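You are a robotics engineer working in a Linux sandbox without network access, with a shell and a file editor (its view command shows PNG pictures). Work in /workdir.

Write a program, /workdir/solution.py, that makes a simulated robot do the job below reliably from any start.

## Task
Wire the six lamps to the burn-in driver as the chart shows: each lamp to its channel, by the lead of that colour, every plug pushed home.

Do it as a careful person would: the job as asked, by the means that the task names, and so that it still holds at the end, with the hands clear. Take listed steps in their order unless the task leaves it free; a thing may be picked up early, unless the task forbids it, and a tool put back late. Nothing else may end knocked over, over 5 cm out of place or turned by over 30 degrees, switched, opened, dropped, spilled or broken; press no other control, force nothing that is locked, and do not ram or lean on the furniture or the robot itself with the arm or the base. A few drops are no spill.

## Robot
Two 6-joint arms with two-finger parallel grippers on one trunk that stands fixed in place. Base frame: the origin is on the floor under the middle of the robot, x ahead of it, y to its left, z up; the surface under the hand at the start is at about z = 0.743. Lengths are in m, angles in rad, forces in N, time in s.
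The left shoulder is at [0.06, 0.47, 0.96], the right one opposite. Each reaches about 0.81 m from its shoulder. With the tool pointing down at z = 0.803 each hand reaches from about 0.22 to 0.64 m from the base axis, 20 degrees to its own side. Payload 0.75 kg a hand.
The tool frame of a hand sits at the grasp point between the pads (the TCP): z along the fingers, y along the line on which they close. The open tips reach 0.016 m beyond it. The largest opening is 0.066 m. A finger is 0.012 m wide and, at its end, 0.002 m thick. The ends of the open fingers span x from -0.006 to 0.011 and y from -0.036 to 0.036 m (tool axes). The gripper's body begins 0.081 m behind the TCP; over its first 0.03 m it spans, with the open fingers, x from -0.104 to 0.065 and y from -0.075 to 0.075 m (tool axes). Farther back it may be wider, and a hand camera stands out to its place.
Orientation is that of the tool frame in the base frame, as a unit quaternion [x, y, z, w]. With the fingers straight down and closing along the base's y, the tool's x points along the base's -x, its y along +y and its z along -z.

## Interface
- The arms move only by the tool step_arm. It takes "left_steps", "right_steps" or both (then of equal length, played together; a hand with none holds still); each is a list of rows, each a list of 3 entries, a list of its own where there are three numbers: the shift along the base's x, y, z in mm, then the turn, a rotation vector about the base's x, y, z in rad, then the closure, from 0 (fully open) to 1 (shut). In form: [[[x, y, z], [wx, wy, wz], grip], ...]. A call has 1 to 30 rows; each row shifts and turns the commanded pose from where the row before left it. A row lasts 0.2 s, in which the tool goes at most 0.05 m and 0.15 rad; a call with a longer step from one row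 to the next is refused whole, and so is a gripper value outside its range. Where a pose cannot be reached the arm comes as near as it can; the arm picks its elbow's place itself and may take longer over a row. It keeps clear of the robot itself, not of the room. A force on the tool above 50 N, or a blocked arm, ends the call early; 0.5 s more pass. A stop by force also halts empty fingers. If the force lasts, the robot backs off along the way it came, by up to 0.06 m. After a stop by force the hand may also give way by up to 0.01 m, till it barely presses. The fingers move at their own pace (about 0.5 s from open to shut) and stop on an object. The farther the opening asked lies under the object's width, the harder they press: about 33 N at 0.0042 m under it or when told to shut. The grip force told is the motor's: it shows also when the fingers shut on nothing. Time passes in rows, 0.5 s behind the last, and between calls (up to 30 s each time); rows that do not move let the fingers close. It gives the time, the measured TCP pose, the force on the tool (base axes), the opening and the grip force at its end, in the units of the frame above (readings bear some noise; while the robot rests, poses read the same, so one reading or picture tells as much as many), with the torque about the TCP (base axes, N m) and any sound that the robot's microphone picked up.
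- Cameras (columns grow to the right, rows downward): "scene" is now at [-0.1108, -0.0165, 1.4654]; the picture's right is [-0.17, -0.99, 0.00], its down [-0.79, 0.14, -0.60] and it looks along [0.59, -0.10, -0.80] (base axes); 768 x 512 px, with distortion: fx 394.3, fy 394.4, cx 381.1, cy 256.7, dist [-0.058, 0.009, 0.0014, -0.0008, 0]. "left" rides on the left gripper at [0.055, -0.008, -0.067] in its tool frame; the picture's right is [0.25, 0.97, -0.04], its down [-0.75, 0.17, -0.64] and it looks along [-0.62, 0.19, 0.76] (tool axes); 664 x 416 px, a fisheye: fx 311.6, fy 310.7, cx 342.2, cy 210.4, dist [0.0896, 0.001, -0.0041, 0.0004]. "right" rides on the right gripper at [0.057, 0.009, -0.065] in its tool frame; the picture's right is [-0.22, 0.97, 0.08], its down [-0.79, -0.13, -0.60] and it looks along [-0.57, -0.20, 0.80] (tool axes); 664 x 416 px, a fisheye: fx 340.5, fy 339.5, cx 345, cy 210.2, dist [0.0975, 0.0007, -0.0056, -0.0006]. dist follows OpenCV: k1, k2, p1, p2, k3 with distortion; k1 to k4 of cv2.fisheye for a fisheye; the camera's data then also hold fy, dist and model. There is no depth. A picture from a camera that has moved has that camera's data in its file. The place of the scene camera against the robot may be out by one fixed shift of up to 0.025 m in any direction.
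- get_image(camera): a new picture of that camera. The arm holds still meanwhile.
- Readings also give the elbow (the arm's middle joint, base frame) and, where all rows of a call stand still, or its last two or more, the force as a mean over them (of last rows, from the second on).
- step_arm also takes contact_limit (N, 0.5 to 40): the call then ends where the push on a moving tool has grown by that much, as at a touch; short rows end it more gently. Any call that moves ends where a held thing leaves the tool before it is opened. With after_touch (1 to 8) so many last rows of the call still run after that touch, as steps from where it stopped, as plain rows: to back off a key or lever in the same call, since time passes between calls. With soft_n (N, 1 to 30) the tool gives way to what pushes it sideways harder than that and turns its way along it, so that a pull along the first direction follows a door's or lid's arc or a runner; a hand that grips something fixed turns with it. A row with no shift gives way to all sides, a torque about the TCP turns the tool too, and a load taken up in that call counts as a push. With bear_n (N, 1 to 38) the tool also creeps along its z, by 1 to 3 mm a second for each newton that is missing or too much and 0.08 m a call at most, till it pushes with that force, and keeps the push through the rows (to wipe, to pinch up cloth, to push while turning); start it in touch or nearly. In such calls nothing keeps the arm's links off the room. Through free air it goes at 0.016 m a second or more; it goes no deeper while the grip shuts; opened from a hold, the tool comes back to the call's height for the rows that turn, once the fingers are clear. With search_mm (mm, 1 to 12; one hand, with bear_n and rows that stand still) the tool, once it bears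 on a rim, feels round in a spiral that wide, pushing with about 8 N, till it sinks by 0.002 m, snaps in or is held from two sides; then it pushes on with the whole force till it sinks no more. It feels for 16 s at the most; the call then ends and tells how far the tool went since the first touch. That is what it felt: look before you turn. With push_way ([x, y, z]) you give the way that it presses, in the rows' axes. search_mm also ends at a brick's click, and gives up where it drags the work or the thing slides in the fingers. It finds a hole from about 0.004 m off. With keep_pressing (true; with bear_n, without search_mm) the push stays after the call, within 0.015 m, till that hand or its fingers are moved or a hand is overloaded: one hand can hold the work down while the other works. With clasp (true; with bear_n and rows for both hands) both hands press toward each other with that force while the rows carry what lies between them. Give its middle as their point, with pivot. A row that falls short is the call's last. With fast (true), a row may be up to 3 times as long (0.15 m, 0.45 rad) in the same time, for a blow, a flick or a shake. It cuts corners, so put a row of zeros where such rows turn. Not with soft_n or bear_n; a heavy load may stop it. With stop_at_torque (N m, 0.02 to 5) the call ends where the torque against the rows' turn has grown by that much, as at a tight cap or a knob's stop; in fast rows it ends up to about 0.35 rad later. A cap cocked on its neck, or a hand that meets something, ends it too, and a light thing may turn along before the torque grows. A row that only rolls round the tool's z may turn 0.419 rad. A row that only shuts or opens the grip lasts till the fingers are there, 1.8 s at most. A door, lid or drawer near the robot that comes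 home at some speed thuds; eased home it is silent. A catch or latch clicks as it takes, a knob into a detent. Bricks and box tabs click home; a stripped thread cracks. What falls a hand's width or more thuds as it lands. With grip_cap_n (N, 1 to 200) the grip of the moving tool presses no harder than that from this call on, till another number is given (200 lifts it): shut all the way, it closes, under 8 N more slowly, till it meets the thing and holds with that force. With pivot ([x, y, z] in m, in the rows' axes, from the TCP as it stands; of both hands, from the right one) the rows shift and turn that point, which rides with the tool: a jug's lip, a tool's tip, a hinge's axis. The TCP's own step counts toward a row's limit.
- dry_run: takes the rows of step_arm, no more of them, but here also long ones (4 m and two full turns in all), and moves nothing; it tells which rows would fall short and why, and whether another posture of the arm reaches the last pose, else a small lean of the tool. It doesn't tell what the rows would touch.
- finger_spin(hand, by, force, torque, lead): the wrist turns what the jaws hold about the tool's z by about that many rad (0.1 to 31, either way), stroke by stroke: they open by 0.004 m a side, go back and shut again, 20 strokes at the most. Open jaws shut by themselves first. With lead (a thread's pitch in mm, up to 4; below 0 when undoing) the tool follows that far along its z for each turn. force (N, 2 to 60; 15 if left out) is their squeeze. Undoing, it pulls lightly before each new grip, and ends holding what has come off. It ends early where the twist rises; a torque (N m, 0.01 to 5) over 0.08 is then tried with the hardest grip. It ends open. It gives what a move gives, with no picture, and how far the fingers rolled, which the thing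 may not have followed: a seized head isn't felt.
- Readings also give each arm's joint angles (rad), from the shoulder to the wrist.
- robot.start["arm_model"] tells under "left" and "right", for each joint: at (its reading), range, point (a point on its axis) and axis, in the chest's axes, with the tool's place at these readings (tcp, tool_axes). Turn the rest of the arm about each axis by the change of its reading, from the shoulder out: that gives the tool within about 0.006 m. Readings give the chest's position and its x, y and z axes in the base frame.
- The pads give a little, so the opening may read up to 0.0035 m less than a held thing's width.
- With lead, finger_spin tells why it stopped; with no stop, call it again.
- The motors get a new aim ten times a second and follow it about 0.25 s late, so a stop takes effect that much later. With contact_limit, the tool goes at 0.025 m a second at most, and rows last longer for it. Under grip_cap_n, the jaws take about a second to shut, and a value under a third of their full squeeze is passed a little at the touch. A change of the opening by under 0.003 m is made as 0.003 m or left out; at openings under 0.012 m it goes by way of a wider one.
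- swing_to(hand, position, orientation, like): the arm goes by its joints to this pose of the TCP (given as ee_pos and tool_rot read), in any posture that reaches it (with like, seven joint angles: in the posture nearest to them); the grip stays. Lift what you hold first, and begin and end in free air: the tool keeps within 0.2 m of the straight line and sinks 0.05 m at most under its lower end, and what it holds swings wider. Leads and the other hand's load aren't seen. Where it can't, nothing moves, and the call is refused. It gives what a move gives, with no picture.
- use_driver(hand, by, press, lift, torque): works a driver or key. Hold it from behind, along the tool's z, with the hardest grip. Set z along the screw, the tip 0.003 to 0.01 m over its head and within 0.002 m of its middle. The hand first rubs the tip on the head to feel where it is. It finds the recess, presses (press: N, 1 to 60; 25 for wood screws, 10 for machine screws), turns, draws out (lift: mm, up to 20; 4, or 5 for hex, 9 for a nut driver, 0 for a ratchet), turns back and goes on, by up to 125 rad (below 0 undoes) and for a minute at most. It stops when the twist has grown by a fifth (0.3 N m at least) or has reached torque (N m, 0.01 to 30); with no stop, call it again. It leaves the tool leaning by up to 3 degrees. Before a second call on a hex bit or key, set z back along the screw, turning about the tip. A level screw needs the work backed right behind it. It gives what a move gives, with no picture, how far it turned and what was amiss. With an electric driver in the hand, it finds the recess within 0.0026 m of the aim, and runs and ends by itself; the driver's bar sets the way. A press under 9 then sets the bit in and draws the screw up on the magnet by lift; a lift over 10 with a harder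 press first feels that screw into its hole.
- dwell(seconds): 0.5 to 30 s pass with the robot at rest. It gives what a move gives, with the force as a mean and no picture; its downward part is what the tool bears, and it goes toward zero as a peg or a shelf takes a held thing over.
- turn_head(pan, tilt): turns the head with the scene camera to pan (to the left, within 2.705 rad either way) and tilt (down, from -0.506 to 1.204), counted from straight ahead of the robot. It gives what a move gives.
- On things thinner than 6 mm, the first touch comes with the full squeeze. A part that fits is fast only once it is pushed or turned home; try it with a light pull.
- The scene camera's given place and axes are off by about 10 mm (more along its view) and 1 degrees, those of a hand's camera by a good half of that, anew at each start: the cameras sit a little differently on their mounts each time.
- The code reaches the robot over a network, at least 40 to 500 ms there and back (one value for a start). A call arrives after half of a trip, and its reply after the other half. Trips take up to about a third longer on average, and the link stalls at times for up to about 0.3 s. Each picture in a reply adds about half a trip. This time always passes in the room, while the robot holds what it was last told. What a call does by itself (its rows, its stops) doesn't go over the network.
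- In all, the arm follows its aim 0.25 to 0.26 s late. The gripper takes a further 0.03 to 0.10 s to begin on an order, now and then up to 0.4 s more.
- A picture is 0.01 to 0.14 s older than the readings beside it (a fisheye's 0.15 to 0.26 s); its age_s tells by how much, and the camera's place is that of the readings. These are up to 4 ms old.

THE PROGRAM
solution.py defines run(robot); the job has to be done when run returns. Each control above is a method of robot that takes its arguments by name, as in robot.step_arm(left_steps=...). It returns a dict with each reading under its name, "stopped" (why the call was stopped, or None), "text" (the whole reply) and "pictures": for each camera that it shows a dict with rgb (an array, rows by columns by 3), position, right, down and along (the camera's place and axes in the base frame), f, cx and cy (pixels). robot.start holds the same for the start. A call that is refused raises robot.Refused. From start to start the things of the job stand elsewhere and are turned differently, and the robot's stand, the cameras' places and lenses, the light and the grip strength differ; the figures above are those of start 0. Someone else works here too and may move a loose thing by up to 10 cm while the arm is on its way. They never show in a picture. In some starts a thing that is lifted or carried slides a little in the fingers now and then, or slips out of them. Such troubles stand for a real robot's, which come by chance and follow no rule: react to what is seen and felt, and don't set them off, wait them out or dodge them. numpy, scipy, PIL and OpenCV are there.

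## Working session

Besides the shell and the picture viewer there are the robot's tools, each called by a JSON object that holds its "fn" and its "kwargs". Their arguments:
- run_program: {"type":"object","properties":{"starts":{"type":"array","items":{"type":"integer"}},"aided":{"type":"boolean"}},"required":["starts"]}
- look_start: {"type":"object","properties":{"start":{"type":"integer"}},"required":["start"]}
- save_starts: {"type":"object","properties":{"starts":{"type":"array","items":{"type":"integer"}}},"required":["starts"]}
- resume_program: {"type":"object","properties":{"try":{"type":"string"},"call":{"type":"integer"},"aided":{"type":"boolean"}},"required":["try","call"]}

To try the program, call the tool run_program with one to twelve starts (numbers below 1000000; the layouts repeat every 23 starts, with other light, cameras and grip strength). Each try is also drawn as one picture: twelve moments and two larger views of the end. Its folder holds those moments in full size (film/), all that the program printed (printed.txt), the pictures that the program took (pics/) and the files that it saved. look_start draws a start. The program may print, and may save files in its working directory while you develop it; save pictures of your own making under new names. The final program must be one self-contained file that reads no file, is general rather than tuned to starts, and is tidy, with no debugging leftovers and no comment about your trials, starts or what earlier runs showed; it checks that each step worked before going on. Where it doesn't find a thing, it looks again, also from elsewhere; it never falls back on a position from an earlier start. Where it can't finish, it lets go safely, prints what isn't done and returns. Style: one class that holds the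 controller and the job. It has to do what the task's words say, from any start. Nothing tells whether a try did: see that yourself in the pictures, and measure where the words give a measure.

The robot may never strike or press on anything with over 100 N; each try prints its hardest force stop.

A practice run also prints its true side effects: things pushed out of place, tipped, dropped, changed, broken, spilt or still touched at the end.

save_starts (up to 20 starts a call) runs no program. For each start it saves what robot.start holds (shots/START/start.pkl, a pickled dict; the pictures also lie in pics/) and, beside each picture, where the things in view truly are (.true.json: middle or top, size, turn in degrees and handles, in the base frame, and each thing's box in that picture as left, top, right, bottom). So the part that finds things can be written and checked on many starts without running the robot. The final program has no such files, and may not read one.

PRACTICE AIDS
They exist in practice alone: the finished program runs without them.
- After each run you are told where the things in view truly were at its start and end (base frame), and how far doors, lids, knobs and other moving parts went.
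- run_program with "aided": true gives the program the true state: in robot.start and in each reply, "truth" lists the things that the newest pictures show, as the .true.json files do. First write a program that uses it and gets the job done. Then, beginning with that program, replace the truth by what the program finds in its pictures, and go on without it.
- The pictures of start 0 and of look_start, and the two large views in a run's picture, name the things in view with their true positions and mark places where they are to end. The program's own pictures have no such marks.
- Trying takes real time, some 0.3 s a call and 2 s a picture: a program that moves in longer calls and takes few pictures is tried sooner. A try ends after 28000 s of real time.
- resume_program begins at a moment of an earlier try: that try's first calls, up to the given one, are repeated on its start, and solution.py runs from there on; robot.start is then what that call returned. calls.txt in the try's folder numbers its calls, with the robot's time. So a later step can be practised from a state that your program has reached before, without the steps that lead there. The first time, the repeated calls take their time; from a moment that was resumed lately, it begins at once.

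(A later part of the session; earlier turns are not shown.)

```bash
cd /workdir && cat src/p5_plug.py && cat src/p4_arm.py
```

```text
# ---------------------------------------------------------------- the leads

def ramp(values, low, high):
    return np.clip((values - low) / (high - low), 0, 1)


def heading(angles):
    return np.stack([np.cos(angles), np.sin(angles), np.zeros_like(angles)], -1)


def yaw_of(matrix):
    return np.arctan2(matrix[..., 1, 0], matrix[..., 0, 0])


def yawed(places, yaws):
    return pose(places, np.asarray(yaws)[..., None] * [0, 0, 1])


def grid(*axes):
    """All combinations of the values, one to a row."""
    return np.stack(np.meshgrid(*axes, indexing="ij"), -1).reshape(-1, len(axes)).astype(float)


def bench_map(view, image):
    """An image of the view as seen from above: rows run from the rig's front to the robot, columns to the right."""
    return sample(image, plane_pixels(view, view.camera, [*MAP_CORNER, PLUG_HEIGHT], [0, -MAP_STEP, 0],
                                      [-MAP_STEP, 0, 0], MAP_SIZE))


def sort_colours(view, white):
    """Gives the view, for each lead colour, a soft mask and an image of how much of that colour's light there is."""
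    def excess(origin):
        ways = np.float32(list(COLOURS.values())[:5]) - origin
        along = (rgb - total * origin) @ unit(ways).T
        return along, along / np.maximum(np.linalg.norm(ways, axis=1), 0.18) / (total + 0.1 * bench.sum())

    rgb = cv2.GaussianBlur(view.rgb / np.float32(white), (0, 0), 0.6)
    on_bench = bench_map(view, np.dstack([rgb, 1 - view.hidden]))[::3, ::3].reshape(-1, 4)
    greenish = on_bench[(on_bench[:, 3] > 0.99) & (on_bench[:, 1] > 1.1 * on_bench[:, 0] + 3), :3]
    bench = np.median(greenish, 0) if len(greenish) else np.float32([80, 110, 108])
    total = rgb.sum(2, keepdims=True)
    (lights, from_bench), (_, from_grey) = excess(bench / bench.sum()), excess(np.float32(1 / 3))
    masks = ramp(from_bench, 0.25, 0.45) * ramp(from_grey, 0.1, 0.25) * (lights == lights.max(2, keepdims=True))
    tint = np.linalg.norm(rgb / (total + 1) - 1 / 3, axis=2) / max(np.linalg.norm(bench / bench.sum() - 1 / 3), 0.05)
    whiteness = ramp(tint, 0.75, 0.45) * ramp(rgb[..., 0] / bench[0], 1.0, 1.35)
    view.masks = dict(zip(COLOURS, cv2.split(np.float32(np.dstack([masks, whiteness])))))
    view.lights = dict(zip(COLOURS, cv2.split(np.float32(np.dstack([lights, rgb[..., 0]])))))


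def plug_solids(size):
    """The body, a box with rounded edges, and the boot, a cone."""
    ways = unit(grid(*[[-27, -1, 1, 27]] * 3))
    body = np.sign(ways) * (PLUG_HALF - 0.0026) + 0.00265 * ways
    ring = heading(np.arange(16) * np.pi / 8)[:, ::-1]
    boot = np.vstack([0.00443 * ring - [PLUG_HALF[0], 0, 0], 0.00255 * ring + [BOOT_END, 0, 0]])
    return body * size, boot * size


def plug_outline(view, placed, size, count=60):
    """The outline of body and boot together, without the cable's end: own points, pixels and outward normals."""
    spacing = 0.08 / count * view.focal[0] / np.linalg.norm(placed[:3, 3])
    parts = [silhouette(view, placed, solid, spacing) for solid in plug_solids(size)]
    kept = []
    for (points, pixels, normals), (_, other, _) in zip(parts, parts[::-1]):
        other = np.float32(other)
        apart = np.array([cv2.pointPolygonTest(other, tuple(pixel), True) for pixel in pixels]) < -0.5 * spacing
        keep = apart & (points[:, 0] > (BOOT_END + 0.0003) * size)
        kept.append((points[keep], pixels[keep], normals[keep]))
    return [np.vstack(part) for part in zip(*kept)]


def match_plug(view, colour, plugs, shifts, size):
    """Of the plug poses, each tried with all the shifts, the one that the mask fits best, and how well (up to 1)."""
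    best = (-1, plugs[0])
    mask, to_camera = cv2.merge([view.masks[colour], 1 - view.hidden]), inv(view.camera)
    for plug in plugs:
        placed = to_camera @ plug
        points, _, normals = plug_outline(view, placed, size, 36)
        across = normals * max(0.0013 * view.focal[0] / np.linalg.norm(placed[:3, 3]), 0.9)
        pixels = project(view, carry(placed, points) + (shifts @ to_camera[:3, :3].T)[:, None]) + BLOOM * normals
        inner, outer = sample(mask, pixels - across), sample(mask, pixels + across)
        seen = inner[..., 1] * outer[..., 1]
        scores = np.sum((inner - outer)[..., 0] * seen, 1) / np.maximum(seen.sum(1), 0.6 * len(points))
        if scores.max() > best[0]:
            best = (scores.max(), pose(shifts[np.argmax(scores)]) @ plug)
    return best


def fit_plug(view, colour, plug, spread, size):
    """Refines a plug's pose on its edges; spread is the doubt of the given pose, in the plug's own frame."""
    x, darkness, placed = np.zeros(6), -view.lights[colour], inv(view.camera) @ plug
    per_mm = view.focal[0] / np.linalg.norm(placed[:3, 3]) / 1000
    for reach in np.maximum(np.array([2.5, 1.8, 1.2, 0.8, 0.6]) * per_mm, 1.5):
        points, pixels, normals = plug_outline(view, placed @ from_six(x), size)
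        offsets, steepness = find_edges(darkness, pixels, normals, reach)
        found = pixels + (offsets[:, None] - BLOOM) * normals
        keep = (sample(1 - view.hidden, found) > 0.9) & (sample(view.masks[colour], found - normals) > 0.3)
        keep &= steepness > 0.3 * np.percentile(steepness, 80)
        if keep.sum() < 10:
            break

        def residuals(xs):
            return edge_errors(view, placed @ from_six(xs), points[keep], found[keep], normals[keep]) * 2 / reach

        x = solve(residuals, x, spread, soft=0.6, rounds=2)[0]
    score, plug = match_plug(view, colour, [plug @ from_six(x)], np.zeros((1, 3)), size)
    return SimpleNamespace(colour=colour, pose=plug, place=plug[:3, 3], score=score, eye=view.camera[:3, 3], socket=None)


def distinct(plugs):
    """The plugs without those that overlap an earlier one of their colour."""
    kept = []
    for plug in plugs:
        if all(np.linalg.norm((plug.place - other.place) @ other.pose[:3, :2] / PLUG_HALF[:2]) > 1.7
               for other in kept if other.colour == plug.colour):
            kept.append(plug)
    return kept


def find_plugs(view, colour, size, near, within):
    """The plugs of a colour that lie on the bench near a place, the best match first."""
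    solid = np.uint8(bench_map(view, view.masks[colour] * (1 - view.hidden)) > 0.5)
    depth = cv2.distanceTransform(cv2.morphologyEx(solid, cv2.MORPH_CLOSE, np.ones((3, 3))), cv2.DIST_L2, 5)
    row, column = np.int32((MAP_CORNER - near[:2]) / MAP_STEP)
    depth *= cv2.circle(np.zeros_like(depth), (column, row), int(within / MAP_STEP), 1, -1)
    depth[:4] = 0
    shifts = grid(range(-5, 6), range(-5, 6), [0]) * 0.0015
    found = []
    for _ in range(16):
        _, thickness, _, (column, row) = cv2.minMaxLoc(depth)
        if thickness * MAP_STEP < 0.005:
            break
        cv2.circle(depth, (column, row), round(0.009 / MAP_STEP), 0, -1)
        spot = np.r_[MAP_CORNER - np.array([row, column]) * MAP_STEP, PLUG_HEIGHT * size]
        score, plug = match_plug(view, colour, yawed(spot, np.arange(24) * np.pi / 12), shifts, size)
        if score > 0.35:
            found.append(fit_plug(view, colour, plug, [0.003, 0.003, 0.001, 0.1, 0.04, 0.2], size))
    return distinct(sorted((plug for plug in found if plug.score > 0.5), key=lambda plug: -plug.score))


def mark_cables(view, plugs, size):
    """Gives the view an image of what shows of each colour besides these plugs."""
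    rest = np.ones_like(view.hidden)
    for plug in plugs:
        placed = inv(view.camera) @ plug.pose
        pin = (CORNERS * [0.005, 0.0025, 0.0025] + [PIN_TIP - 0.005, 0, 0]) * size
        rest *= 1 - cover(view, placed, [*plug_solids(size), pin], int(1.5 + 0.3 / np.linalg.norm(placed[:3, 3])))
    view.cables = cv2.GaussianBlur(cv2.merge(list(view.masks.values())), (0, 0), 0.8) * rest[..., None]


def cables_at(views, points):
    """How much of each colour the nearest view shows at the points; below zero where none sees them."""
    shown, nearest = np.full(points.shape[:-1] + (len(COLOURS),), -0.1), np.full(points.shape[:-1], np.inf)
    for view in views:
        local = carry(inv(view.camera), points)
        pixels, distance = project(view, local), np.linalg.norm(local, axis=-1)
        better = (distance < nearest) & (sample(1 - view.hidden, pixels) > 0.9)
        shown[better], nearest[better] = sample(view.cables, pixels)[better], distance[better]
    return shown


def follow_cable(views, colour, place, way, steps, first_turn=0.7):
    """Poses along a cable, CABLE_STEP apart, from a place and a way on; each points back to where it began."""
    own, poses, turns = list(COLOURS).index(colour), [], np.arange(-first_turn, first_turn + 0.01, 0.1)
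    place = np.r_[place[:2], CABLE_HEIGHT]
    for _ in range(steps):
        shown = cables_at(views, place + heading(way + turns)[:, None] * CABLE_STEP * np.c_[[0.5, 1, 1.5, 2]])
        fits = gaussian_filter1d(np.maximum(shown[..., own], 0.4 * shown.max(-1)).mean(1), 1.0, mode="nearest")
        if fits.max() < 0.3:
            break
        way += turns[np.argmax(fits - 0.05 * np.abs(turns))]
        place, turns = place + CABLE_STEP * heading(way), np.linspace(-0.7, 0.7, 15)
        poses.append(yawed(place, way + np.pi))
    return poses


def refit_cable(view, colour, guess):
    """The pose of the piece of cable nearest to a guess, or None."""
    trials = grid([0], np.arange(-0.016, 0.0161, 0.0005), [0], np.linspace(-0.4, 0.4, 9))
    poses = guess @ yawed(trials[:, :3], trials[:, 3])
    probes = grid(np.linspace(-0.008, 0.008, 5), [-0.005, -0.0015, 0.0015, 0.005], [0])
    shown = cables_at([view], carry(poses, probes))[..., list(COLOURS).index(colour)]
    fits = shown @ np.where(np.abs(probes[:, 1]) < 0.003, 0.1, -0.05) - 10 * np.abs(trials[:, 1])
    return poses[np.argmax(fits)] if fits.max() > 0.4 else None


def unrolled(plug):
    """A plug's pose without its turn about the pin."""
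    turn = Rotation.from_euler("ZY", [yaw_of(plug), -np.arcsin(plug[2, 0])])
    return pose(plug[:3, 3], turn.as_rotvec())


def grip_table(alongs, ends, yaws, rolls, leans, depth):
    """Poses of the tool about what it grips, the fingertips at most depth below that, and how awkward each is."""
    along, end, yaw, roll, lean = grid(alongs, ends, yaws, rolls, leans).T
    poses = stance_pose(np.c_[along, np.zeros((len(along), 2)), end + yaw, roll, lean])
    lowest = carry(poses, np.vstack(fingers(GAP, [FINGER_END])))[..., 2].min(1)
    poses[:, 2, 3] += np.maximum(-depth - lowest, 0.001)
    costs = 25 * np.abs(along - alongs[0]) + 0.05 * end + 0.8 * np.abs(yaw) + 1.2 * np.abs(roll) + np.abs(lean - leans[0])
    return SimpleNamespace(poses=poses, costs=costs, leans=lean)


FIRM_GRIPS = grip_table([-0.002, -0.007, 0.002], [0], [0], [0, -0.2, 0.2], [0.38, 0.47, 0.56], 0.0055)
BODY_GRIPS = grip_table([-0.002, -0.009, 0.007], [0, np.pi], [0, -0.3, 0.3], [0, -0.2, 0.2, -0.35, 0.35],
                        [0.3, 0.1, -0.1, 0.5], 0.0055)
CABLE_GRIPS = grip_table([0], [0, np.pi], [0, -0.4, 0.4, -0.75, 0.75], [0, -0.15, 0.15], [0.25, 0.05, -0.15, 0.45],
                         CABLE_HEIGHT)


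def clutter(views, colour, others, tools):
    """For a stack of tool poses: how surely the fingers would land on, or close round, something else (0 to 1)."""
    probes = grid([-0.003, 0.0037, 0.0105], [-0.0125, -0.0095, -0.004, 0.004, 0.0095, 0.0125], [0.014])
    points = carry(tools, probes)
    shown = cables_at(views, points)
    shown[:, np.abs(probes[:, 1]) < 0.009, list(COLOURS).index(colour)] = 0
    return np.maximum(ramp(shown.max((1, 2)), 0.35, 0.85), ramp(plug_distance(others, points).min(1), 0.003, 0))


def plug_distance(plugs, points):
    """How far the points are from the nearest of the plugs, as seen from above."""
    distance = np.full(points.shape[:-1], np.inf)
    for plug in plugs:
        outside = np.abs(carry(inv(unrolled(plug.pose)), points)[..., :2]) - [0.021, PLUG_HALF[1]]
        distance = np.minimum(distance, np.linalg.norm(np.maximum(outside, 0), axis=-1))
    return distance


# ---------------------------------------------------------------- the arms

JOINTS = [0, 1, 3, 4, 5, 6]


def make_chain(start, hand):
    """The joint axes and the tool's pose of one arm in the base frame."""
    model = start["arm_model"][hand]
    chest = pose(start["chest position"], Rotation.from_matrix(np.array(start["chest axes"], float).T).as_rotvec())
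    tool = pose(model["tcp"], Rotation.from_matrix(np.array(model["tool_axes"], float).T).as_rotvec())
    return SimpleNamespace(at=np.array(model["at"])[JOINTS], limits=np.array(model["range"])[JOINTS], tool=chest @ tool,
                           points=carry(chest, np.array(model["point"])[JOINTS]),
                           axes=unit(np.array(model["axis"])[JOINTS]) @ chest[:3, :3].T)


def link_moves(chain, joints):
    """How each link has moved from the chain's reference posture."""
    turns = pose(turn=chain.axes * (joints - chain.at)[..., None])
    turns[..., :3, 3] = chain.points - (turns[..., :3, :3] @ chain.points[..., None])[..., 0]
    for i in range(1, 6):
        turns[..., i, :, :] = turns[..., i - 1, :, :] @ turns[..., i, :, :]
    return turns


def forward(chain, joints):
    return link_moves(chain, joints)[..., 5, :, :] @ chain.tool


def gravity_levers(chain, joints):
    """For each joint, the lever of the hand's weight about it."""
    moves = link_moves(chain, joints)
    points = (moves[..., :3, :3] @ chain.points[..., None])[..., 0] + moves[..., :3, 3]
    axes = (moves[..., :3, :3] @ chain.axes[..., None])[..., 0]
    return -np.cross(axes, points[..., 5:, :] - points)[..., 2]


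def inverse(model, target, joints):
    """Joint angles near the given ones at which model(joints) is the target, or None."""
    joints = np.array(joints, float)
    probes = np.vstack([np.zeros(6), 1e-5 * np.eye(6)])
    for _ in range(40):
        errors = to_six(inv(target) @ model(joints + probes)) * [1, 1, 1, 0.2, 0.2, 0.2]
        if np.abs(errors[0]).max() < 1e-5:
            return joints
        slopes = (errors[1:] - errors[0]) / 1e-5
        step = np.linalg.solve(slopes @ slopes.T + 1e-6 * np.eye(6), slopes @ errors[0])
        joints -= step * min(1, 0.4 / np.abs(step).max())
    return None


def stance_pose(stance):
    """The tool's pose for a stance: the pinch point, the way the plug would point, the hand's roll and its lean."""
    stance = np.asarray(stance, float)
    turn = Rotation.from_euler("ZXY", stance[..., 3:] * [1, 1, -1] + [0, 0, np.pi])
    return pose(stance[..., :3], turn.as_rotvec()) @ pose(-PINCH)


def raised(stance, height):
    return np.asarray(stance, float) + [0, 0, height, 0, 0, 0]


def wrapped(angle):
    return (angle + np.pi) % (2 * np.pi) - np.pi


def closure(opening):
    return float(np.clip(1 - opening / 0.066, 0, 1))


def fingers(opening, parts=(FINGER_END, FINGER_BULK)):
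    return [(part + [0, opening / 2, 0]) * [1, side, 1] for side in (1, -1) for part in parts]


def hand_points(mount):
    """Points all over the hand, with its fingers at the working gap."""
    between = [((part[:, None] + part) / 2)[np.triu_indices(len(part))] for part in fingers(GAP)]
    return np.vstack([*between, HAND_BODY, carry(mount, CAMERA_BODY)])


def meets_deck(points):
    return np.any((points[..., 0] < DECK_FRONT) & (points[..., 2] < DECK_TOP), -1)


def fit_mount(views, told):
    """The camera's pose in the tool frame, from the fingers' outlines in pictures with different openings."""
    def outline(view, mount, above):
        parts = [silhouette(view, inv(mount), end) for end in fingers(view.opening, [FINGER_END])]
        points, pixels, normals = (np.vstack(part) for part in zip(*parts))
        keep = (points[:, 2] > above) & in_picture(view, pixels, 12)
        return points[keep], pixels[keep], normals[keep]

    shifts = np.mgrid[-14:15, -14:15, -22:23:2].reshape(3, -1).T / 1000
    scores = 0
    for view in views:
        points, _, normals = outline(view, told, -0.005)
        smooth = cv2.GaussianBlur(view.rgb[..., 1], (0, 0), 2)
        slope = np.stack([cv2.Sobel(smooth, cv2.CV_32F, 1, 0), cv2.Sobel(smooth, cv2.CV_32F, 0, 1)], -1)
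        slope /= np.sqrt(np.sum(slope ** 2, -1, keepdims=True) + 400)
        rise = np.sum(sample(slope, project(view, carry(inv(told), points) - shifts[:, None])) * normals, -1)
        scores = scores + np.mean(np.maximum(rise, 0) ** 3, 1)
    x = np.r_[shifts[np.argmax(scores)], 0, 0, 0]
    for reach in (8, 5, 3, 2, 2):
        edges = []
        for view in views:
            points, pixels, normals = outline(view, told @ from_six(x), -0.022)
            offsets, steepness = find_edges(cv2.GaussianBlur(view.rgb[..., 1], (0, 0), 0.7), pixels, normals, reach)
            seen = steepness > 4
            edges.append((view, points[seen], (pixels + offsets[:, None] * normals)[seen], normals[seen]))

        def residuals(xs):
            return np.hstack([edge_errors(view, inv(told @ from_six(xs)), *rest) for view, *rest in edges]) * 2 / reach

        x, _, rest = solve(residuals, x, [0.004, 0.004, 0.007, 0.007, 0.007, 0.007], soft=0.7)
    return told @ from_six(x), int(np.sum(np.abs(rest) < 0.7))
```

```bash
cd /workdir && cut -c1-230 runs/013_start0/out.txt | grep -v '   held\|   refit\|   shut'
```

```text
45 plugs r98(-87,69,-2.2) r96(-24,124,-1.7) o69(-207,-131,1.6) y97(-251,161,-1.3) y76(-115,142,-0.8) g52(-71,-44,1.3) b98(-251,32,-1.8) b96(-205,18,-1.9)
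45 JOB left blue B 0.0 0.41 0.5 [-204.8 19.9 6.5 -1850.1 0.0 375.7] False
67    push [0.1 0.2 0.0] 2.5 3.0 4.3 6.2 7.7 10.4 True
70 inspect B 1.0 -0.1 [0.3 -0.1 -0.3 -15.9 18.5 -0.3] True
70 done
76 plugs r98(-85,76,-2.2) r97(-19,121,-1.6) o76(-207,-133,1.6) y97(-250,161,-1.3) y83(-117,149,-1.1) g53(-68,-45,1.5) b99(-250,32,-1.9)
76 JOB right orange F 0.0 0.74 0.5 [-206.7 -135.0 6.4 1564.9 0.0 408.0] False
97    push [-0.4 0.6 -0.6] 1.7 2.9 5.3 8.0 10.2 True
100 inspect F 1.0 -0.1 [0.2 0.2 -0.3 -3.6 16.2 -4.4] True
100 done
106 plugs o98(-285,-79,1.6) y71(-120,136,-1.2) g99(-111,-74,1.2) g98(-73,-54,1.5) b89(-254,22,-1.8) w95(-55,-212,1.3) w95(-12,-189,1.5)
106 JOB left yellow C 0.0 0.71 0.5 [-121.2 137.7 6.5 -1160.7 0.0 376.9] False
126    push [0.2 -0.3 -0.6] 1.9 3.8 6.1 10.1 True
129 inspect C 1.0 0.0 [0.2 -0.2 -0.3 -1.6 15.4 3.2] True
129 done
135 plugs r98(-85,77,-2.2) r95(-19,120,-1.6) y96(-251,162,-1.3) b100(-251,32,-1.9)
142 plugs r98(-85,77,-2.2) r95(-19,120,-1.6) o98(-284,-79,1.6) y96(-251,162,-1.3) g99(-111,-74,1.2) g99(-73,-54,1.6) b100(-251,32,-1.9) w96(-55,-212,1.2) w96(-12,-189,1.6)
142 JOB right white E 0.0 1.15 0.5 [-55.6 -213.9 6.5 1228.9 -200.0 381.1] False
161    push [-0.5 0.2 -0.3] 1.1 2.5 4.1 7.8 True
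164 inspect E 0.74 0.8 [-0.6 -0.1 -0.1 8.0 6.8 -4.9] True
164 done
170 plugs o98(-284,-79,1.6) g99(-110,-74,1.2) g99(-72,-54,1.5) b92(-253,22,-1.9) w93(-12,-190,1.6)
170 JOB left blue 3 0.0 0.89 0.5 [-252.9 23.8 6.6 -1850.2 0.0 393.9] False
192    push [-0.5 1.2 -1.3] 0.6 1.7 3.3 6.5 9.6 True
195 inspect 3 0.88 -0.0 [0.0 0.3 -0.1 -107.7 7.6 10.7] True
195 done
201 plugs r98(-86,77,-2.2) r97(-20,120,-1.6) y92(-252,161,-1.3) g60(-69,-45,1.5)
208 plugs r98(-86,77,-2.2) r97(-20,120,-1.6) o97(-284,-80,1.6) y92(-252,161,-1.3) g99(-110,-74,1.2) g98(-72,-55,1.6) w94(-12,-189,1.6)
208 JOB right green D 0.0 1.02 0.5 [-110.7 -76.2 6.3 1195.0 0.0 387.4] False
227    push [0.0 0.7 -0.3] 2.6 5.3 7.3 9.7 True
230 inspect D 1.0 0.3 [-0.1 0.1 -0.2 -19.3 19.5 -8.8] True
230 done
236 plugs o98(-284,-79,1.6) y51(-251,149,-1.3) g99(-74,-68,1.4) w79(-11,-192,1.6)
243 plugs r98(-86,76,-2.2) r97(-19,119,-1.6) o98(-284,-79,1.6) y98(-252,161,-1.3) g99(-74,-68,1.4) w79(-11,-192,1.6)
243 JOB left yellow None 0.0 1.5 0.5 [-252.5 162.7 6.5 -1316.0 0.0 299.7] [-234.0 18.0 0.0]
253 done
259 plugs r96(-86,77,-2.2) r95(-20,121,-1.6) y94(-224,23,-0.8)
259 JOB right yellow 5 0.0 0.28 0.5 [-225.2 24.7 6.7 -814.4 0.0 379.0] False
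283    push [-1.1 -0.9 -1.2] -0.6 0.8 2.2 3.4 3.7 3.9 8.2 True
286 inspect 5 1.0 0.1 [-0.1 -0.1 -0.1 29.2 7.9 1.6] True
286 done
292 plugs o97(-283,-77,1.6) g98(-74,-67,1.4) w78(-11,-189,1.5)
299 plugs r97(-86,77,-2.2) r96(-20,120,-1.6) o97(-283,-77,1.6) g98(-74,-67,1.4) w78(-11,-189,1.5)
299 JOB left red None 0.0 1.52 0.5 [-84.9 78.2 6.4 936.6 -0.0 287.8] [-210.0 6.0 -3141.6]
312 done
319 plugs r95(-185,-43,2.8) r64(-2,101,-1.5) o68(-281,-66,1.6)
326 plugs r99(-186,-51,2.8) r64(-2,101,-1.5) o98(-283,-78,1.6) g99(-73,-67,1.4) w80(-11,-189,1.5)
326 JOB right red 2 0.0 1.03 0.5 [-184.3 -51.8 6.6 2765.1 0.0 486.1] False
348    push [0.6 0.6 -0.5] 2.8 5.5 6.9 10.0 True
351 inspect 2 0.87 -0.7 [0.7 -0.4 0.0 -92.0 -2.8 -18.7] True
351 done
357 plugs o96(-284,-78,1.6) g98(-75,-67,1.4) w78(-12,-189,1.6)
364 plugs r66(0,97,-1.4) o96(-284,-78,1.6) g98(-75,-67,1.4) w78(-12,-189,1.6)
364 JOB right orange 4 0.0 1.66 0.5 [-283.7 -80.1 6.6 1589.0 -0.0 374.7] False
384    push [-0.8 0.3 -0.6] 0.6 3.4 6.0 7.9 True
387 inspect 4 1.0 0.4 [-0.4 0.0 -0.0 139.2 1.8 -5.4] True
387 done
393 plugs g96(-74,-67,1.4) w81(-10,-191,1.6)
400 plugs r64(0,96,-1.4) g96(-74,-67,1.4) w81(-10,-191,1.6)
400 JOB right green None 0.0 1.72 0.5 [-75.9 -76.4 6.3 1395.3 0.0 503.3] [-241.0 18.0 0.0]
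403    blocked [9.0 9.1 9.2] 0.5
405 FAILED
411 plugs g94(-74,-67,1.4) w82(-11,-190,1.6)
418 plugs r63(1,97,-1.4) g94(-74,-67,1.4) w82(-11,-190,1.6)
418 JOB right green None 0.05 2.24 0.5 [-82.3 -115.7 3.6 1288.7 0.0 250.0] [-257.5 6.0 0.0]
431 done
437 plugs g99(-206,8,0.2) w81(-11,-191,1.6)
437 JOB left green 1 0.0 0.11 0.5 [-208.4 7.7 6.4 216.2 0.0 369.2] False
457    push [1.0 0.5 -0.4] 3.7 5.9 8.4 11.3 True
460 inspect 1 1.0 3.5 [-2.8 -0.6 5.0 3.8 305.3 18.3] True
460 done
466 plugs r58(-1,97,-1.4)
473 plugs r58(-1,97,-1.4) w80(-10,-191,1.6)
481 plugs r57(-4,90,-1.4) w89(-11,-190,1.5)
488 plugs r57(-4,90,-1.4) w89(-11,-190,1.5)
488 JOB left red None 0.145 3.82 0.5 [-72.7 191.5 4.4 314.1 0.0 450.0] [-240.0 78.0 0.0]
497    CALL stopped in row 13 (left hand): the force on the tool passed its limit at 50 N (the readings are from after the stop); the commanded pose is now the measured one
499 FAILED
505 plugs r62(-9,116,-1.1)
512 plugs r62(-9,116,-1.1) w84(-10,-191,1.6)
520 plugs r62(-9,116,-1.1) w88(-12,-189,1.5)
527 plugs r74(-8,116,-1.1) w88(-12,-189,1.5)
527 JOB left red None 0.145 6.1 1.51 [-99.0 200.1 4.4 405.2 0.0 450.0] [-191.2 202.7 1000.0]
529    blocked [1.0 1.1 1.1] 1.5074034900940172
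531    blocked [1.0 1.1 1.1] 1.5074034900940172
536    CALL heard: pop
537    CALL heard: pop
539 done
545 plugs r86(-87,238,0.1)
552 plugs r86(-87,238,0.1) w81(-10,-191,1.6)
552 JOB left red A 0.0 2.37 1.5 [-88.7 237.5 6.5 52.2 0.0 364.5] False
555    blocked [1.0 1.1 1.1] 1.5000032529515976
557    blocked [1.0 1.1 1.1] 1.5000032529515976
572    push [0.1 0.0 -0.6] 1.4 3.0 4.9 8.6 True
575 inspect A 1.0 1.3 [-1.1 -0.5 -0.2 10.1 13.0 22.8] True
575 done
581 plugs
588 plugs w81(-10,-190,1.6)
596 plugs w90(-11,-189,1.5)
603 plugs w90(-11,-189,1.5)
605 inspect 1 0.95 0.5 [-0.5 -0.7 -0.1 134.8 18.5 32.1] True
605 inspect 2 0.8 4.7 [-3.3 1.3 8.1 119.5 446.7 -70.4] True
607 inspect C 0.0 -1.8 [2.0 -1.0 0.0 0.0 0.0 0.0] True
609 inspect B 0.0 -1.8 [2.0 -1.0 0.0 0.0 0.0 0.0] True
611 inspect A 1.0 1.5 [-1.3 -0.5 -0.2 48.0 10.4 19.3] True
614 inspect F 1.0 0.3 [-0.1 0.7 -0.3 14.0 17.0 -31.3] True
616 inspect E 0.72 1.0 [-0.8 -0.2 -0.1 23.6 5.2 4.6] True
618 inspect D 1.0 0.5 [-0.3 0.2 -0.3 -32.4 24.5 -13.7] True
620 inspect 5 0.97 0.2 [-0.2 -0.1 -0.1 56.5 13.0 4.0] True
620 inspect 6 0.02 6.1 [-4.3 -4.9 8.9 0.0 450.0 250.0] True
622 inspect 3 0.73 7.0 [-6.5 -0.7 6.3 -61.8 283.4 36.4] True
622 inspect 4 0.97 0.4 [-0.4 0.1 -0.0 181.8 7.4 -6.1] True
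623 END ['6'] 2 5
real 1370 cpu 72
```

```bash
cd /workdir && ls runs/013_start0 runs/013_start0/film && python3 -c "
import cv2,numpy as np,glob
fs=sorted(glob.glob('runs/013_start0/job*.jpg'))
ims=[cv2.imread(f) for f in (fs[0],fs[-3],fs[-2],fs[-1])]
cv2.imwrite('v/a.png',np.vstack(ims))"
```

```text
runs/013_start0:
calls.txt
film
film.png
job0045.jpg
job0076.jpg
job0106.jpg
job0142.jpg
job0170.jpg
job0208.jpg
job0243.jpg
job0259.jpg
job0299.jpg
job0326.jpg
job0364.jpg
job0400.jpg
job0418.jpg
job0437.jpg
job0488.jpg
job0527.jpg
job0552.jpg
looks.pkl
out.txt
pics
printed.txt
rec.pkl
solution.py

runs/013_start0/film:
00_0s.png
01_35s.png
02_80s.png
03_123s.png
04_178s.png
05_252s.png
06_405s.png
07_562s.png
08_734s.png
09_860s.png
10_1007s.png
11_1155s.png
```

View /workdir/v/a.png

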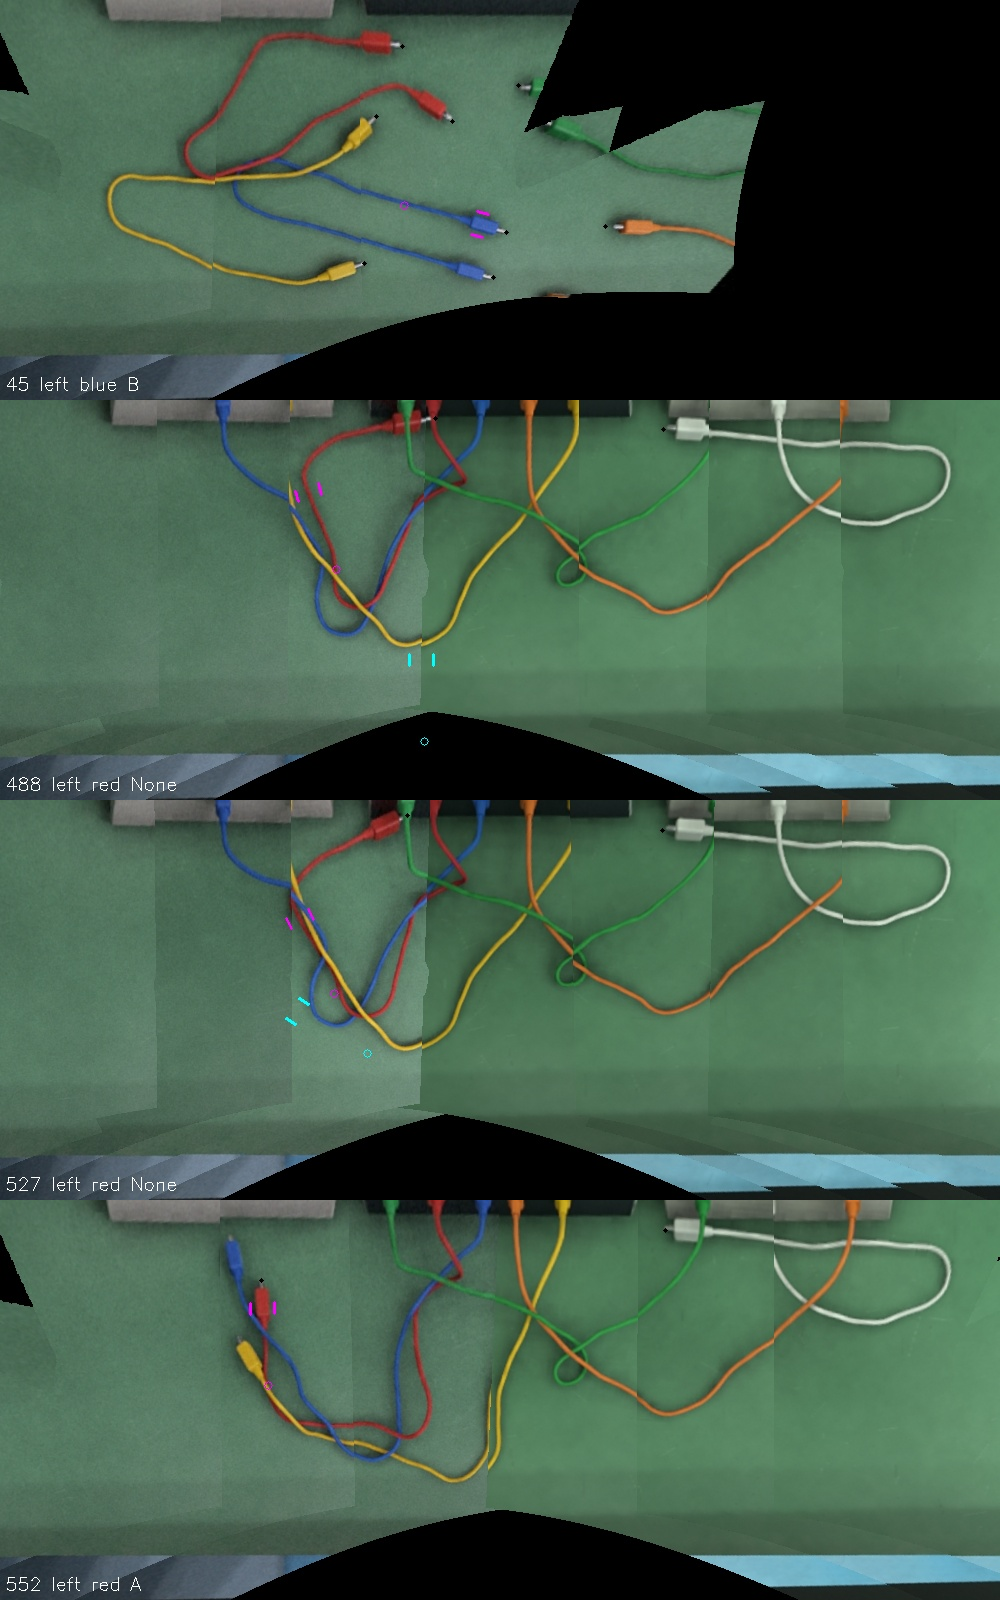

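```bash
cd /workdir && cut -c1-200 runs/013_start15/out.txt | grep -v '   held\|   refit\|   shut\| done$' | awk '/plugs/{p=$0;next} /JOB/{print p} {print}'
```

```text
45 plugs r98(-112,170,-1.9) r97(-95,94,-2.1) o84(-201,-85,1.3) y91(-202,134,-1.4) y73(-137,44,-1.6) g92(-100,16,2.1) g78(-146,-3,2.0) b97(-224,39,-1.8) w84(-166,-100,1.4)
45 JOB right white E 0.0 0.53 0.5 [-166.0 -101.6 6.2 1381.0 0.0 414.0] False
65    push [0.4 -0.7 -0.2] 1.2 2.9 5.3 8.3 True
68 inspect E 0.6 0.8 [-0.2 -0.1 -0.1 25.8 6.6 2.0] True
74 plugs o81(-203,-90,1.3) o67(-289,-163,0.8) g84(-102,14,2.1) g80(-145,-10,2.1) b93(-225,35,-1.7) w84(-85,-111,1.4)
74 JOB right white 6 0.0 0.17 0.5 [-85.5 -112.6 6.4 1351.4 0.0 376.8] False
93    push [-0.7 -0.2 -0.7] 1.3 3.3 6.9 8.5 True
96 inspect 6 1.0 0.4 [-0.4 0.0 -0.1 3.6 7.7 -5.1] True
102 plugs o77(-203,-91,1.3) o67(-290,-163,0.8) g87(-103,13,2.1) g71(-157,2,1.9) b90(-226,36,-1.8)
102 JOB right orange F 0.0 0.5 0.5 [-203.5 -92.8 6.4 1273.1 0.0 376.9] False
120    push [0.3 0.3 -0.5] 2.0 4.2 7.7 True
123 inspect F 1.0 0.7 [-0.0 0.0 -0.2 -54.0 13.6 -5.2] True
129 plugs o73(-298,-154,1.3) g88(-103,13,2.1) g59(-156,4,1.9) b92(-226,36,-1.8)
129 JOB right green D 0.0 0.55 0.5 [-103.9 14.7 6.6 2051.2 -200.0 387.7] False
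149    push [0.9 0.7 0.3] 1.7 3.9 6.8 9.6 True
152 inspect D 0.99 0.7 [-0.0 -0.0 -0.2 -43.4 9.5 -8.8] True
158 plugs o76(-298,-156,1.3) g79(-153,-25,2.0) b94(-226,34,-1.7)
158 JOB left blue B 0.0 0.65 0.5 [-225.2 35.9 6.5 -1745.5 0.0 398.0] False
179    push [-0.7 0.3 -1.5] 1.1 3.0 5.1 8.4 True
182 inspect B 1.0 0.8 [-0.2 -0.1 -0.2 50.4 13.2 5.8] True
195 plugs r97(-94,95,-2.1) r96(-111,172,-1.9) o74(-297,-152,1.3) y82(-200,130,-1.4) y68(-137,45,-1.6) g79(-153,-24,2.0)
195 JOB right green None 0.0 1.35 0.5 [-151.8 -25.6 6.2 1980.8 0.0 322.1] [-198.0 30.0 0.0]
212 plugs o72(-297,-152,1.3) g88(-186,26,0.8)
212 JOB left green 1 0.0 0.17 0.5 [-187.0 25.0 6.5 839.8 0.0 347.5] False
232    push [-0.5 1.2 -0.9] 1.1 1.6 4.3 8.6 True
235 inspect 1 1.0 0.2 [-0.2 -0.3 -0.4 21.5 18.0 13.7] True
248 plugs r95(-114,171,-1.9) r96(-97,95,-2.1) o75(-298,-156,1.3) y85(-202,129,-1.4) y69(-139,46,-1.6)
248 JOB left yellow None 0.0 1.6 0.5 [-202.6 130.7 6.3 -1440.3 0.0 297.2] [-210.0 78.0 0.0]
265 plugs r97(-137,153,-1.8) r95(-96,96,-2.1) y92(-200,79,-0.8) y72(-138,40,-1.5)
265 JOB left yellow C 0.0 1.01 0.5 [-201.7 80.2 6.3 -769.8 0.0 368.8] False
283    push [0.7 -0.4 -1.1] 1.8 3.4 7.1 True
286 inspect C 1.0 0.8 [-0.2 -0.1 -0.2 73.8 17.9 10.4] True
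292 plugs r96(-97,96,-2.1) r60(-137,155,-1.8) y68(-138,41,-1.5)
292 JOB left red A 0.0 0.87 0.5 [-136.2 156.9 6.6 -1796.8 0.0 383.3] False
294    blocked [1.0 1.1 1.1] 0.5
296 FAILED
309 plugs r95(-97,96,-2.1) r67(-137,152,-1.8) o72(-297,-153,1.3) y73(-138,42,-1.5)
309 JOB left red None 0.0 1.71 0.5 [-95.6 97.8 6.2 1019.0 -0.0 281.5] [-198.0 102.0 -3141.6]
328 plugs r94(-253,134,2.7) r82(-194,117,0.8) y62(-135,59,-1.2)
328 JOB left red A 0.0 0.01 0.5 [-251.5 133.3 6.3 -3547.5 -0.0 388.6] False
349    push [-0.2 -0.2 -1.2] 1.4 4.0 7.2 9.6 True
352 inspect A 1.0 0.7 [-0.0 0.1 -0.2 46.9 14.9 4.1] True
358 plugs r96(-223,142,1.7) y65(-135,89,-1.2)
358 JOB left red 2 0.0 0.56 0.5 [-223.1 139.7 6.4 1669.6 0.0 366.2] False
378    push [-2.0 1.0 -0.8] -0.6 1.1 3.3 5.9 8.0 True
381 inspect 2 0.95 4.0 [-3.4 0.2 5.1 -51.3 289.4 -3.6] True
394 plugs o65(-299,-156,1.3) y66(-141,93,-1.3)
394 JOB left yellow None 0.0 2.15 0.5 [-141.4 94.7 6.3 -1262.1 0.0 318.1] [-198.0 -6.0 0.0]
411 plugs y74(-193,-4,-1.0)
411 JOB right yellow 5 0.0 0.46 0.5 [-193.9 -2.8 6.3 -1046.6 0.0 373.2] False
432    push [0.0 -0.7 -0.3] 1.6 3.7 8.7 True
435 inspect 5 0.98 0.7 [-0.7 -0.1 -0.2 -20.2 10.2 -7.6] True
448 plugs o66(-298,-156,1.3)
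448 JOB right orange None 0.0 2.62 0.5 [-299.0 -157.5 6.4 -1867.4 -200.0 282.3] [-258.0 -126.0 3141.6]
468 plugs o71(-244,-120,3.1)
468 JOB right orange 4 0.0 0.33 0.5 [-241.5 -119.6 6.3 3130.6 0.0 395.6] False
490    push [-1.0 1.3 3.1] -0.9 -0.8 -0.7 -0.6 -0.5 False
496 FAILED
502 plugs o70(-239,-63,1.3)
502 JOB right orange 4 0.0 0.37 0.5 [-239.7 -65.4 6.8 1327.6 0.0 393.0] False
521    push [-1.0 1.1 -0.2] 0.8 2.6 3.5 7.5 True
524 inspect 4 1.0 0.7 [-0.7 0.0 -0.1 -28.0 6.5 -7.8] True
554 inspect 3 0.0 -2.0 [2.0 -1.0 0.0 0.0 0.0 0.0] True
554 inspect 4 0.91 0.8 [-0.8 0.0 -0.1 -21.3 9.6 -6.9] True
556 inspect 5 0.86 0.8 [-0.8 0.1 -0.2 53.3 15.8 -5.5] True
556 inspect 6 1.0 0.4 [-0.4 -0.5 -0.1 28.7 10.2 19.1] True
558 inspect D 0.99 0.7 [-0.0 0.2 -0.2 -17.8 13.8 -10.9] True
560 inspect E 0.49 1.2 [-0.6 0.1 -0.1 -42.3 13.4 -16.9] True
562 inspect F 1.0 0.8 [-0.2 0.1 -0.2 -12.0 15.7 -2.2] True
565 inspect A 1.0 0.7 [-0.1 -0.0 -0.2 77.9 19.7 6.3] True
567 inspect B 1.0 1.2 [-0.6 -0.2 -0.1 100.3 17.2 17.6] True
569 inspect C 1.0 1.1 [-0.5 -0.1 -0.1 98.7 15.6 7.6] True
571 inspect 1 0.94 0.3 [-0.3 -0.7 -0.1 115.4 18.2 27.8] True
571 inspect 2 0.83 5.5 [-4.1 0.8 8.1 7.9 456.8 5.2] True
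572 END ['3'] 2 6
real 1392 cpu 61
```

```bash
cd /workdir && for s in 12 20; do echo == $s; cut -c1-170 runs/013_start$s/out.txt | grep -v '   held\|   refit\|   shut\| done$\|plugs' ; done
```

```text
== 12
45 JOB left red A 0.0 0.25 0.5 [-125.2 88.4 6.4 -1666.3 0.0 374.0] False
64    push [-0.3 -0.7 -0.7] 1.6 3.8 8.1 True
67 inspect A 1.0 0.0 [-0.0 0.1 -0.1 39.7 10.4 -0.2] True
73 JOB right orange F 0.0 0.58 0.5 [-187.8 -115.0 6.2 1618.0 0.0 425.8] False
93    push [-0.1 -0.1 0.1] 1.4 3.3 5.8 9.6 True
96 inspect F 1.0 -0.0 [0.0 -0.0 -0.2 -38.9 13.1 -2.7] True
102 JOB left yellow C 0.0 0.49 0.5 [-137.7 168.8 6.7 -2108.9 0.0 425.5] False
124    push [-0.4 0.1 -0.1] 1.2 2.3 4.1 6.7 9.6 True
127 inspect C 1.0 0.1 [-0.1 -0.1 -0.2 25.0 13.2 2.4] True
133 JOB right green D 0.0 0.58 0.5 [-66.7 6.2 6.4 1011.2 0.0 557.1] False
153    push [-0.0 0.0 -0.5] 2.5 4.4 6.1 10.7 True
156 inspect D 0.92 -0.4 [0.4 -0.1 -0.1 -34.3 13.8 -9.5] True
162 JOB left blue B 0.0 0.5 0.5 [-150.0 -15.0 6.9 -1454.6 0.0 367.3] False
182    push [-0.1 0.5 -0.7] 1.3 2.7 5.0 9.0 True
185 inspect B 1.0 0.1 [-0.1 -0.0 -0.2 34.2 11.9 5.4] True
198 JOB left blue 3 0.0 1.41 0.5 [-205.2 22.1 6.4 -1989.7 0.0 398.3] False
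219    push [-0.1 0.7 -0.5] 1.3 2.3 4.8 9.5 True
222 inspect 3 0.93 0.1 [-0.1 0.1 -0.1 0.9 11.2 -0.9] True
235 JOB right white E 0.0 0.37 0.5 [-77.6 -84.4 6.4 1378.3 0.0 474.8] False
237    blocked [1.0 1.1 1.1] 0.5
239 FAILED
252 JOB left yellow None 0.0 1.51 0.5 [-254.0 109.1 6.5 -1658.5 0.0 284.6] [-222.0 42.0 0.0]
269 JOB left yellow 5 0.0 0.95 0.5 [-208.0 33.8 6.5 -934.2 -0.0 384.6] False
288    push [-0.4 -0.3 -0.4] 2.4 4.0 5.9 9.0 True
291 inspect 5 1.0 0.1 [-0.1 0.0 -0.0 -167.0 7.5 -3.9] True
304 JOB right orange None 0.0 1.51 0.5 [-255.7 -193.7 6.5 1605.4 0.0 317.5] [-246.0 -246.0 0.0]
327 JOB left white None 0.0 1.7 0.5 [-50.2 -128.0 7.0 -1327.6 199.9 467.1] [-149.8 -103.0 -2641.6]
351 JOB right white E 0.0 -0.21 0.5 [-144.1 -82.5 6.5 1503.3 0.0 379.2] False
370    push [-0.2 -0.0 -0.8] 1.7 3.6 5.7 8.1 True
373 inspect E 0.59 0.2 [-0.2 -0.0 -0.1 -4.1 6.4 -1.7] True
386 JOB right orange None 0.0 1.92 0.5 [-238.3 -235.2 6.6 952.1 0.0 299.1] [-234.0 -306.0 0.0]
391    blocked [1.0 0.1 1.1] 0.5
410 JOB right orange None 0.0 2.16 0.5 [-231.3 -265.1 6.4 948.7 0.0 287.7] [-198.0 -354.0 0.0]
434 JOB right orange 4 0.0 2.2 0.5 [-201.3 -294.2 6.6 807.7 200.0 373.8] False
454    push [-0.2 1.6 0.4] 1.9 3.5 6.5 8.3 True
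457 inspect 4 0.87 4.2 [-3.6 -1.0 5.4 -78.0 299.7 16.3] True
470 JOB right white 6 0.0 1.79 0.81 [-83.3 -88.0 6.4 1260.6 0.0 478.6] False
473    blocked [1.0 1.1 1.1] 0.8082226825745952
475 FAILED
488 JOB right white None 0.034 2.39 0.5 [-90.7 -114.1 3.6 1368.6 0.0 250.0] [-178.1 -70.2 1000.0]
491    blocked [1.0 1.1 1.1] 0.5006686129293918
493 FAILED
506 JOB left red None 0.098 2.39 0.5 [-112.0 278.2 3.6 -351.3 0.0 250.0] [-216.0 246.0 0.0]
524 JOB left red 2 0.0 -0.19 0.5 [-153.7 186.9 6.5 -2106.5 0.0 380.5] False
544    push [-0.2 0.7 0.4] 1.3 1.7 3.5 8.5 True
547 inspect 2 0.96 0.3 [-0.3 -0.2 -0.1 -7.7 6.4 11.4] True
560 JOB right white None 0.113 2.82 0.5 [-114.6 -188.7 3.6 1356.1 0.0 250.0] [-203.2 -109.3 1000.0]
585 JOB left green None 0.098 4.34 1.11 [-73.9 -78.8 4.6 760.5 -150.0 50.0] [-240.0 -54.0 0.0]
587    blocked [1.0 1.1 10.2] 1.1127245903015137
589    blocked [1.0 1.1 10.2] 1.1127245903015137
603 JOB left green 1 0.0 0.25 0.5 [-139.6 -20.7 6.6 11.6 0.0 365.7] False
623    push [-0.5 -0.6 -0.7] 1.7 2.5 2.9 6.2 11.0 True
626 inspect 1 0.93 0.7 [-0.7 -0.3 -0.2 115.0 15.4 12.1] True
632 JOB left white 6 0.0 0.4 0.5 [-113.3 -11.0 6.6 802.2 0.0 389.5] False
636 FAILED
649 JOB right white None 0.034 2.5 0.5 [-135.5 -33.2 3.6 709.0 0.0 250.0] [-177.4 -10.1 500.0]
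674 JOB left white 6 0.0 2.57 1.5 [-62.6 -45.9 6.7 -201.4 0.0 549.7] False
676    blocked [1.0 1.1 1.1] 1.5004483665445794
678    blocked [1.0 1.1 1.1] 1.5004483665445794
693    push [-0.2 -0.9 0.2] 2.0 5.4 8.9 True
696 inspect 6 0.95 3.7 [-3.1 0.2 5.4 -101.3 287.2 16.9] True
698 inspect 5 0.82 0.3 [-0.3 -0.5 -0.1 -71.4 24.9 34.0] True
698 inspect 6 1.0 0.0 [-0.0 0.0 -0.1 -303.1 16.8 4.4] True
700 inspect 3 0.85 0.5 [-0.5 0.2 -0.1 18.9 15.6 -3.3] True
700 inspect 4 0.7 6.9 [-5.6 0.9 9.3 153.7 446.9 -43.1] True
702 inspect 1 0.98 0.0 [-0.0 -0.9 -0.1 131.8 12.0 35.7] True
702 inspect 2 0.92 0.4 [-0.4 0.1 -0.2 4.8 11.8 -11.1] True
704 inspect C 1.0 0.6 [-0.6 -0.1 -0.1 73.4 15.7 6.7] True
706 inspect B 1.0 0.5 [-0.4 -0.0 -0.1 74.2 14.8 11.3] True
708 inspect A 1.0 0.5 [-0.5 -0.4 -0.1 57.5 12.0 20.0] True
711 inspect F 1.0 0.3 [-0.3 0.5 -0.2 -78.9 18.0 -29.9] True
713 inspect E 0.52 0.2 [-0.2 0.1 -0.2 14.6 19.0 -13.7] True
715 inspect D 0.92 0.5 [-0.5 -0.7 -0.2 -96.9 16.4 22.9] True
716 END [] 4 9
real 1747 cpu 82
== 20
47 JOB left red A 0.0 0.42 0.5 [-89.3 163.9 6.2 -783.2 200.0 375.1] False
68    push [-1.2 0.1 -0.9] -1.9 -0.9 -0.8 0.7 2.6 5.9 True
71 inspect A 0.93 5.4 [-3.5 -0.6 5.1 103.7 284.1 21.2] True
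79 JOB left blue B 0.0 0.32 0.5 [-159.3 41.4 6.1 -1863.0 0.0 385.6] False
101    push [-0.4 0.3 -0.1] -1.0 -0.4 0.1 1.4 4.2 7.5 True
104 inspect B 1.0 1.6 [-0.2 -0.1 -0.2 66.8 12.2 13.5] True
112 JOB left red 2 0.0 0.42 0.5 [-88.3 95.8 6.2 -1821.3 200.0 392.5] False
134    push [-0.2 -0.0 -0.6] 1.2 2.1 3.2 4.4 7.2 9.0 True
137 inspect 2 0.99 0.2 [-0.2 -0.0 -0.2 25.1 11.6 3.6] True
145 JOB left blue 3 0.0 0.43 0.5 [-215.4 41.3 6.1 -1745.9 0.0 394.6] False
166    push [-0.6 1.3 -0.5] 1.5 2.4 4.1 7.0 9.2 True
169 inspect 3 0.89 0.0 [-0.0 0.1 -0.2 2.0 14.5 -1.3] True
177 JOB right white E 0.0 0.59 0.5 [-74.5 -122.9 6.3 1624.1 -200.0 381.9] False
194 FAILED
198 JOB right white E 0.0 0.4 0.5 [-38.1 -190.0 6.7 513.5 -199.9 439.9] False
219    push [0.0 -0.4 -0.1] -0.2 0.6 1.6 2.3 3.5 6.3 True
222 inspect E 0.54 2.3 [-0.9 -0.3 -0.1 87.5 13.6 5.1] True
226 JOB right orange F 0.0 0.53 0.5 [-265.9 -113.6 6.2 2115.8 0.0 370.4] False
249    push [0.2 0.1 -0.4] -0.5 -0.2 0.3 0.4 2.6 4.5 7.7 True
252 inspect F 1.0 1.6 [-0.2 -0.0 -0.2 -36.0 12.5 0.9] True
265 JOB right green D 0.0 0.73 0.5 [-151.4 -40.5 6.0 1726.9 0.0 485.8] False
288    push [-0.3 0.5 -0.7] 0.7 0.8 0.8 0.8 3.5 7.5 True
291 inspect D 0.89 1.6 [-0.1 -0.2 -0.2 -43.3 14.5 1.3] True
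295 JOB right white 6 0.0 0.43 0.5 [-192.5 -38.4 6.2 1467.6 -0.0 455.8] False
315    push [-0.7 -0.1 -0.4] 0.6 2.2 3.7 6.1 7.9 True
318 inspect 6 0.93 3.7 [-3.1 -0.8 5.0 -95.4 296.1 9.0] True
331 JOB left yellow C 0.0 0.76 0.5 [-260.7 98.3 6.2 -1219.4 -200.0 370.8] False
352    push [-0.7 1.2 -0.6] -0.8 0.0 1.0 2.1 3.4 6.1 True
355 inspect C 1.0 2.7 [-1.3 -0.1 -0.2 30.2 13.8 9.4] True
368 JOB right green None 0.0 1.37 0.5 [-183.5 -67.8 6.1 1456.9 0.0 317.3] [-234.0 -54.0 0.0]
382 JOB left green 1 0.0 0.14 0.5 [-221.2 -39.6 6.0 894.4 0.0 370.5] False
404    push [-0.5 0.1 -1.7] 1.2 1.6 3.0 4.1 7.2 8.7 True
407 inspect 1 0.99 0.2 [-0.2 0.1 -0.2 105.1 12.0 1.3] True
420 JOB left yellow None 0.0 2.46 0.5 [-309.3 86.0 6.3 2026.6 200.0 296.8] [-270.0 54.0 -3141.6]
442 JOB left yellow 5 0.0 0.18 0.5 [-258.2 54.2 6.2 -3484.1 0.0 378.3] False
464    push [-0.3 -0.6 3.4] -0.3 -0.2 -0.1 -0.0 -0.0 False
475    push [-0.9 -0.2 0.1] 0.6 1.4 2.2 3.6 False
486    push [-0.0 -0.6 -0.4] 0.6 2.3 3.0 4.3 False
491 FAILED
492    CALL heard: thud
499 JOB left yellow 5 0.0 -0.01 0.5 [-200.8 35.9 6.2 -1694.8 0.0 391.1] False
519    push [-1.1 0.9 -1.4] -1.0 -0.8 1.8 3.5 7.6 True
522 inspect 5 0.92 4.2 [-3.0 0.0 7.5 6.7 449.9 -3.7] True
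552 inspect 5 0.92 0.2 [-0.2 0.3 -0.1 -117.0 21.9 -8.8] True
552 inspect 6 0.99 4.3 [-3.8 -0.2 5.2 95.1 291.6 -38.0] True
553    CALL left hand out of reach, approached as far as the arm can: row 1 (row 1: joint 2 at its end (1 is at the shoulder); short by 0.031 m and 0.052 rad)
554 inspect 3 0.75 0.5 [-0.5 0.4 -0.1 120.6 12.0 -3.7] True
554 inspect 4 0.0 -2.0 [2.0 -1.0 0.0 0.0 0.0 0.0] True
556 inspect 1 0.99 0.1 [-0.1 -0.3 -0.2 51.2 18.9 10.7] True
556 inspect 2 0.94 0.0 [-0.0 -0.2 -0.1 -6.0 16.3 -3.0] True
558 inspect C 1.0 3.1 [-1.7 -0.4 -0.1 89.7 12.3 29.4] True
560 inspect B 1.0 2.0 [-0.5 -0.2 -0.1 103.8 12.4 18.0] True
562 inspect A 1.0 2.3 [-0.8 -0.1 -0.1 63.6 12.0 16.1] True
565 inspect F 1.0 1.8 [-0.4 0.0 -0.2 -59.2 13.7 -0.5] True
567 inspect E 0.54 2.7 [-1.3 0.1 -0.1 46.7 13.5 -13.5] True
569 inspect D 0.94 1.8 [-0.4 0.3 -0.2 -49.0 15.9 -19.0] True
570 END ['4'] 2 4
real 1266 cpu 60
```

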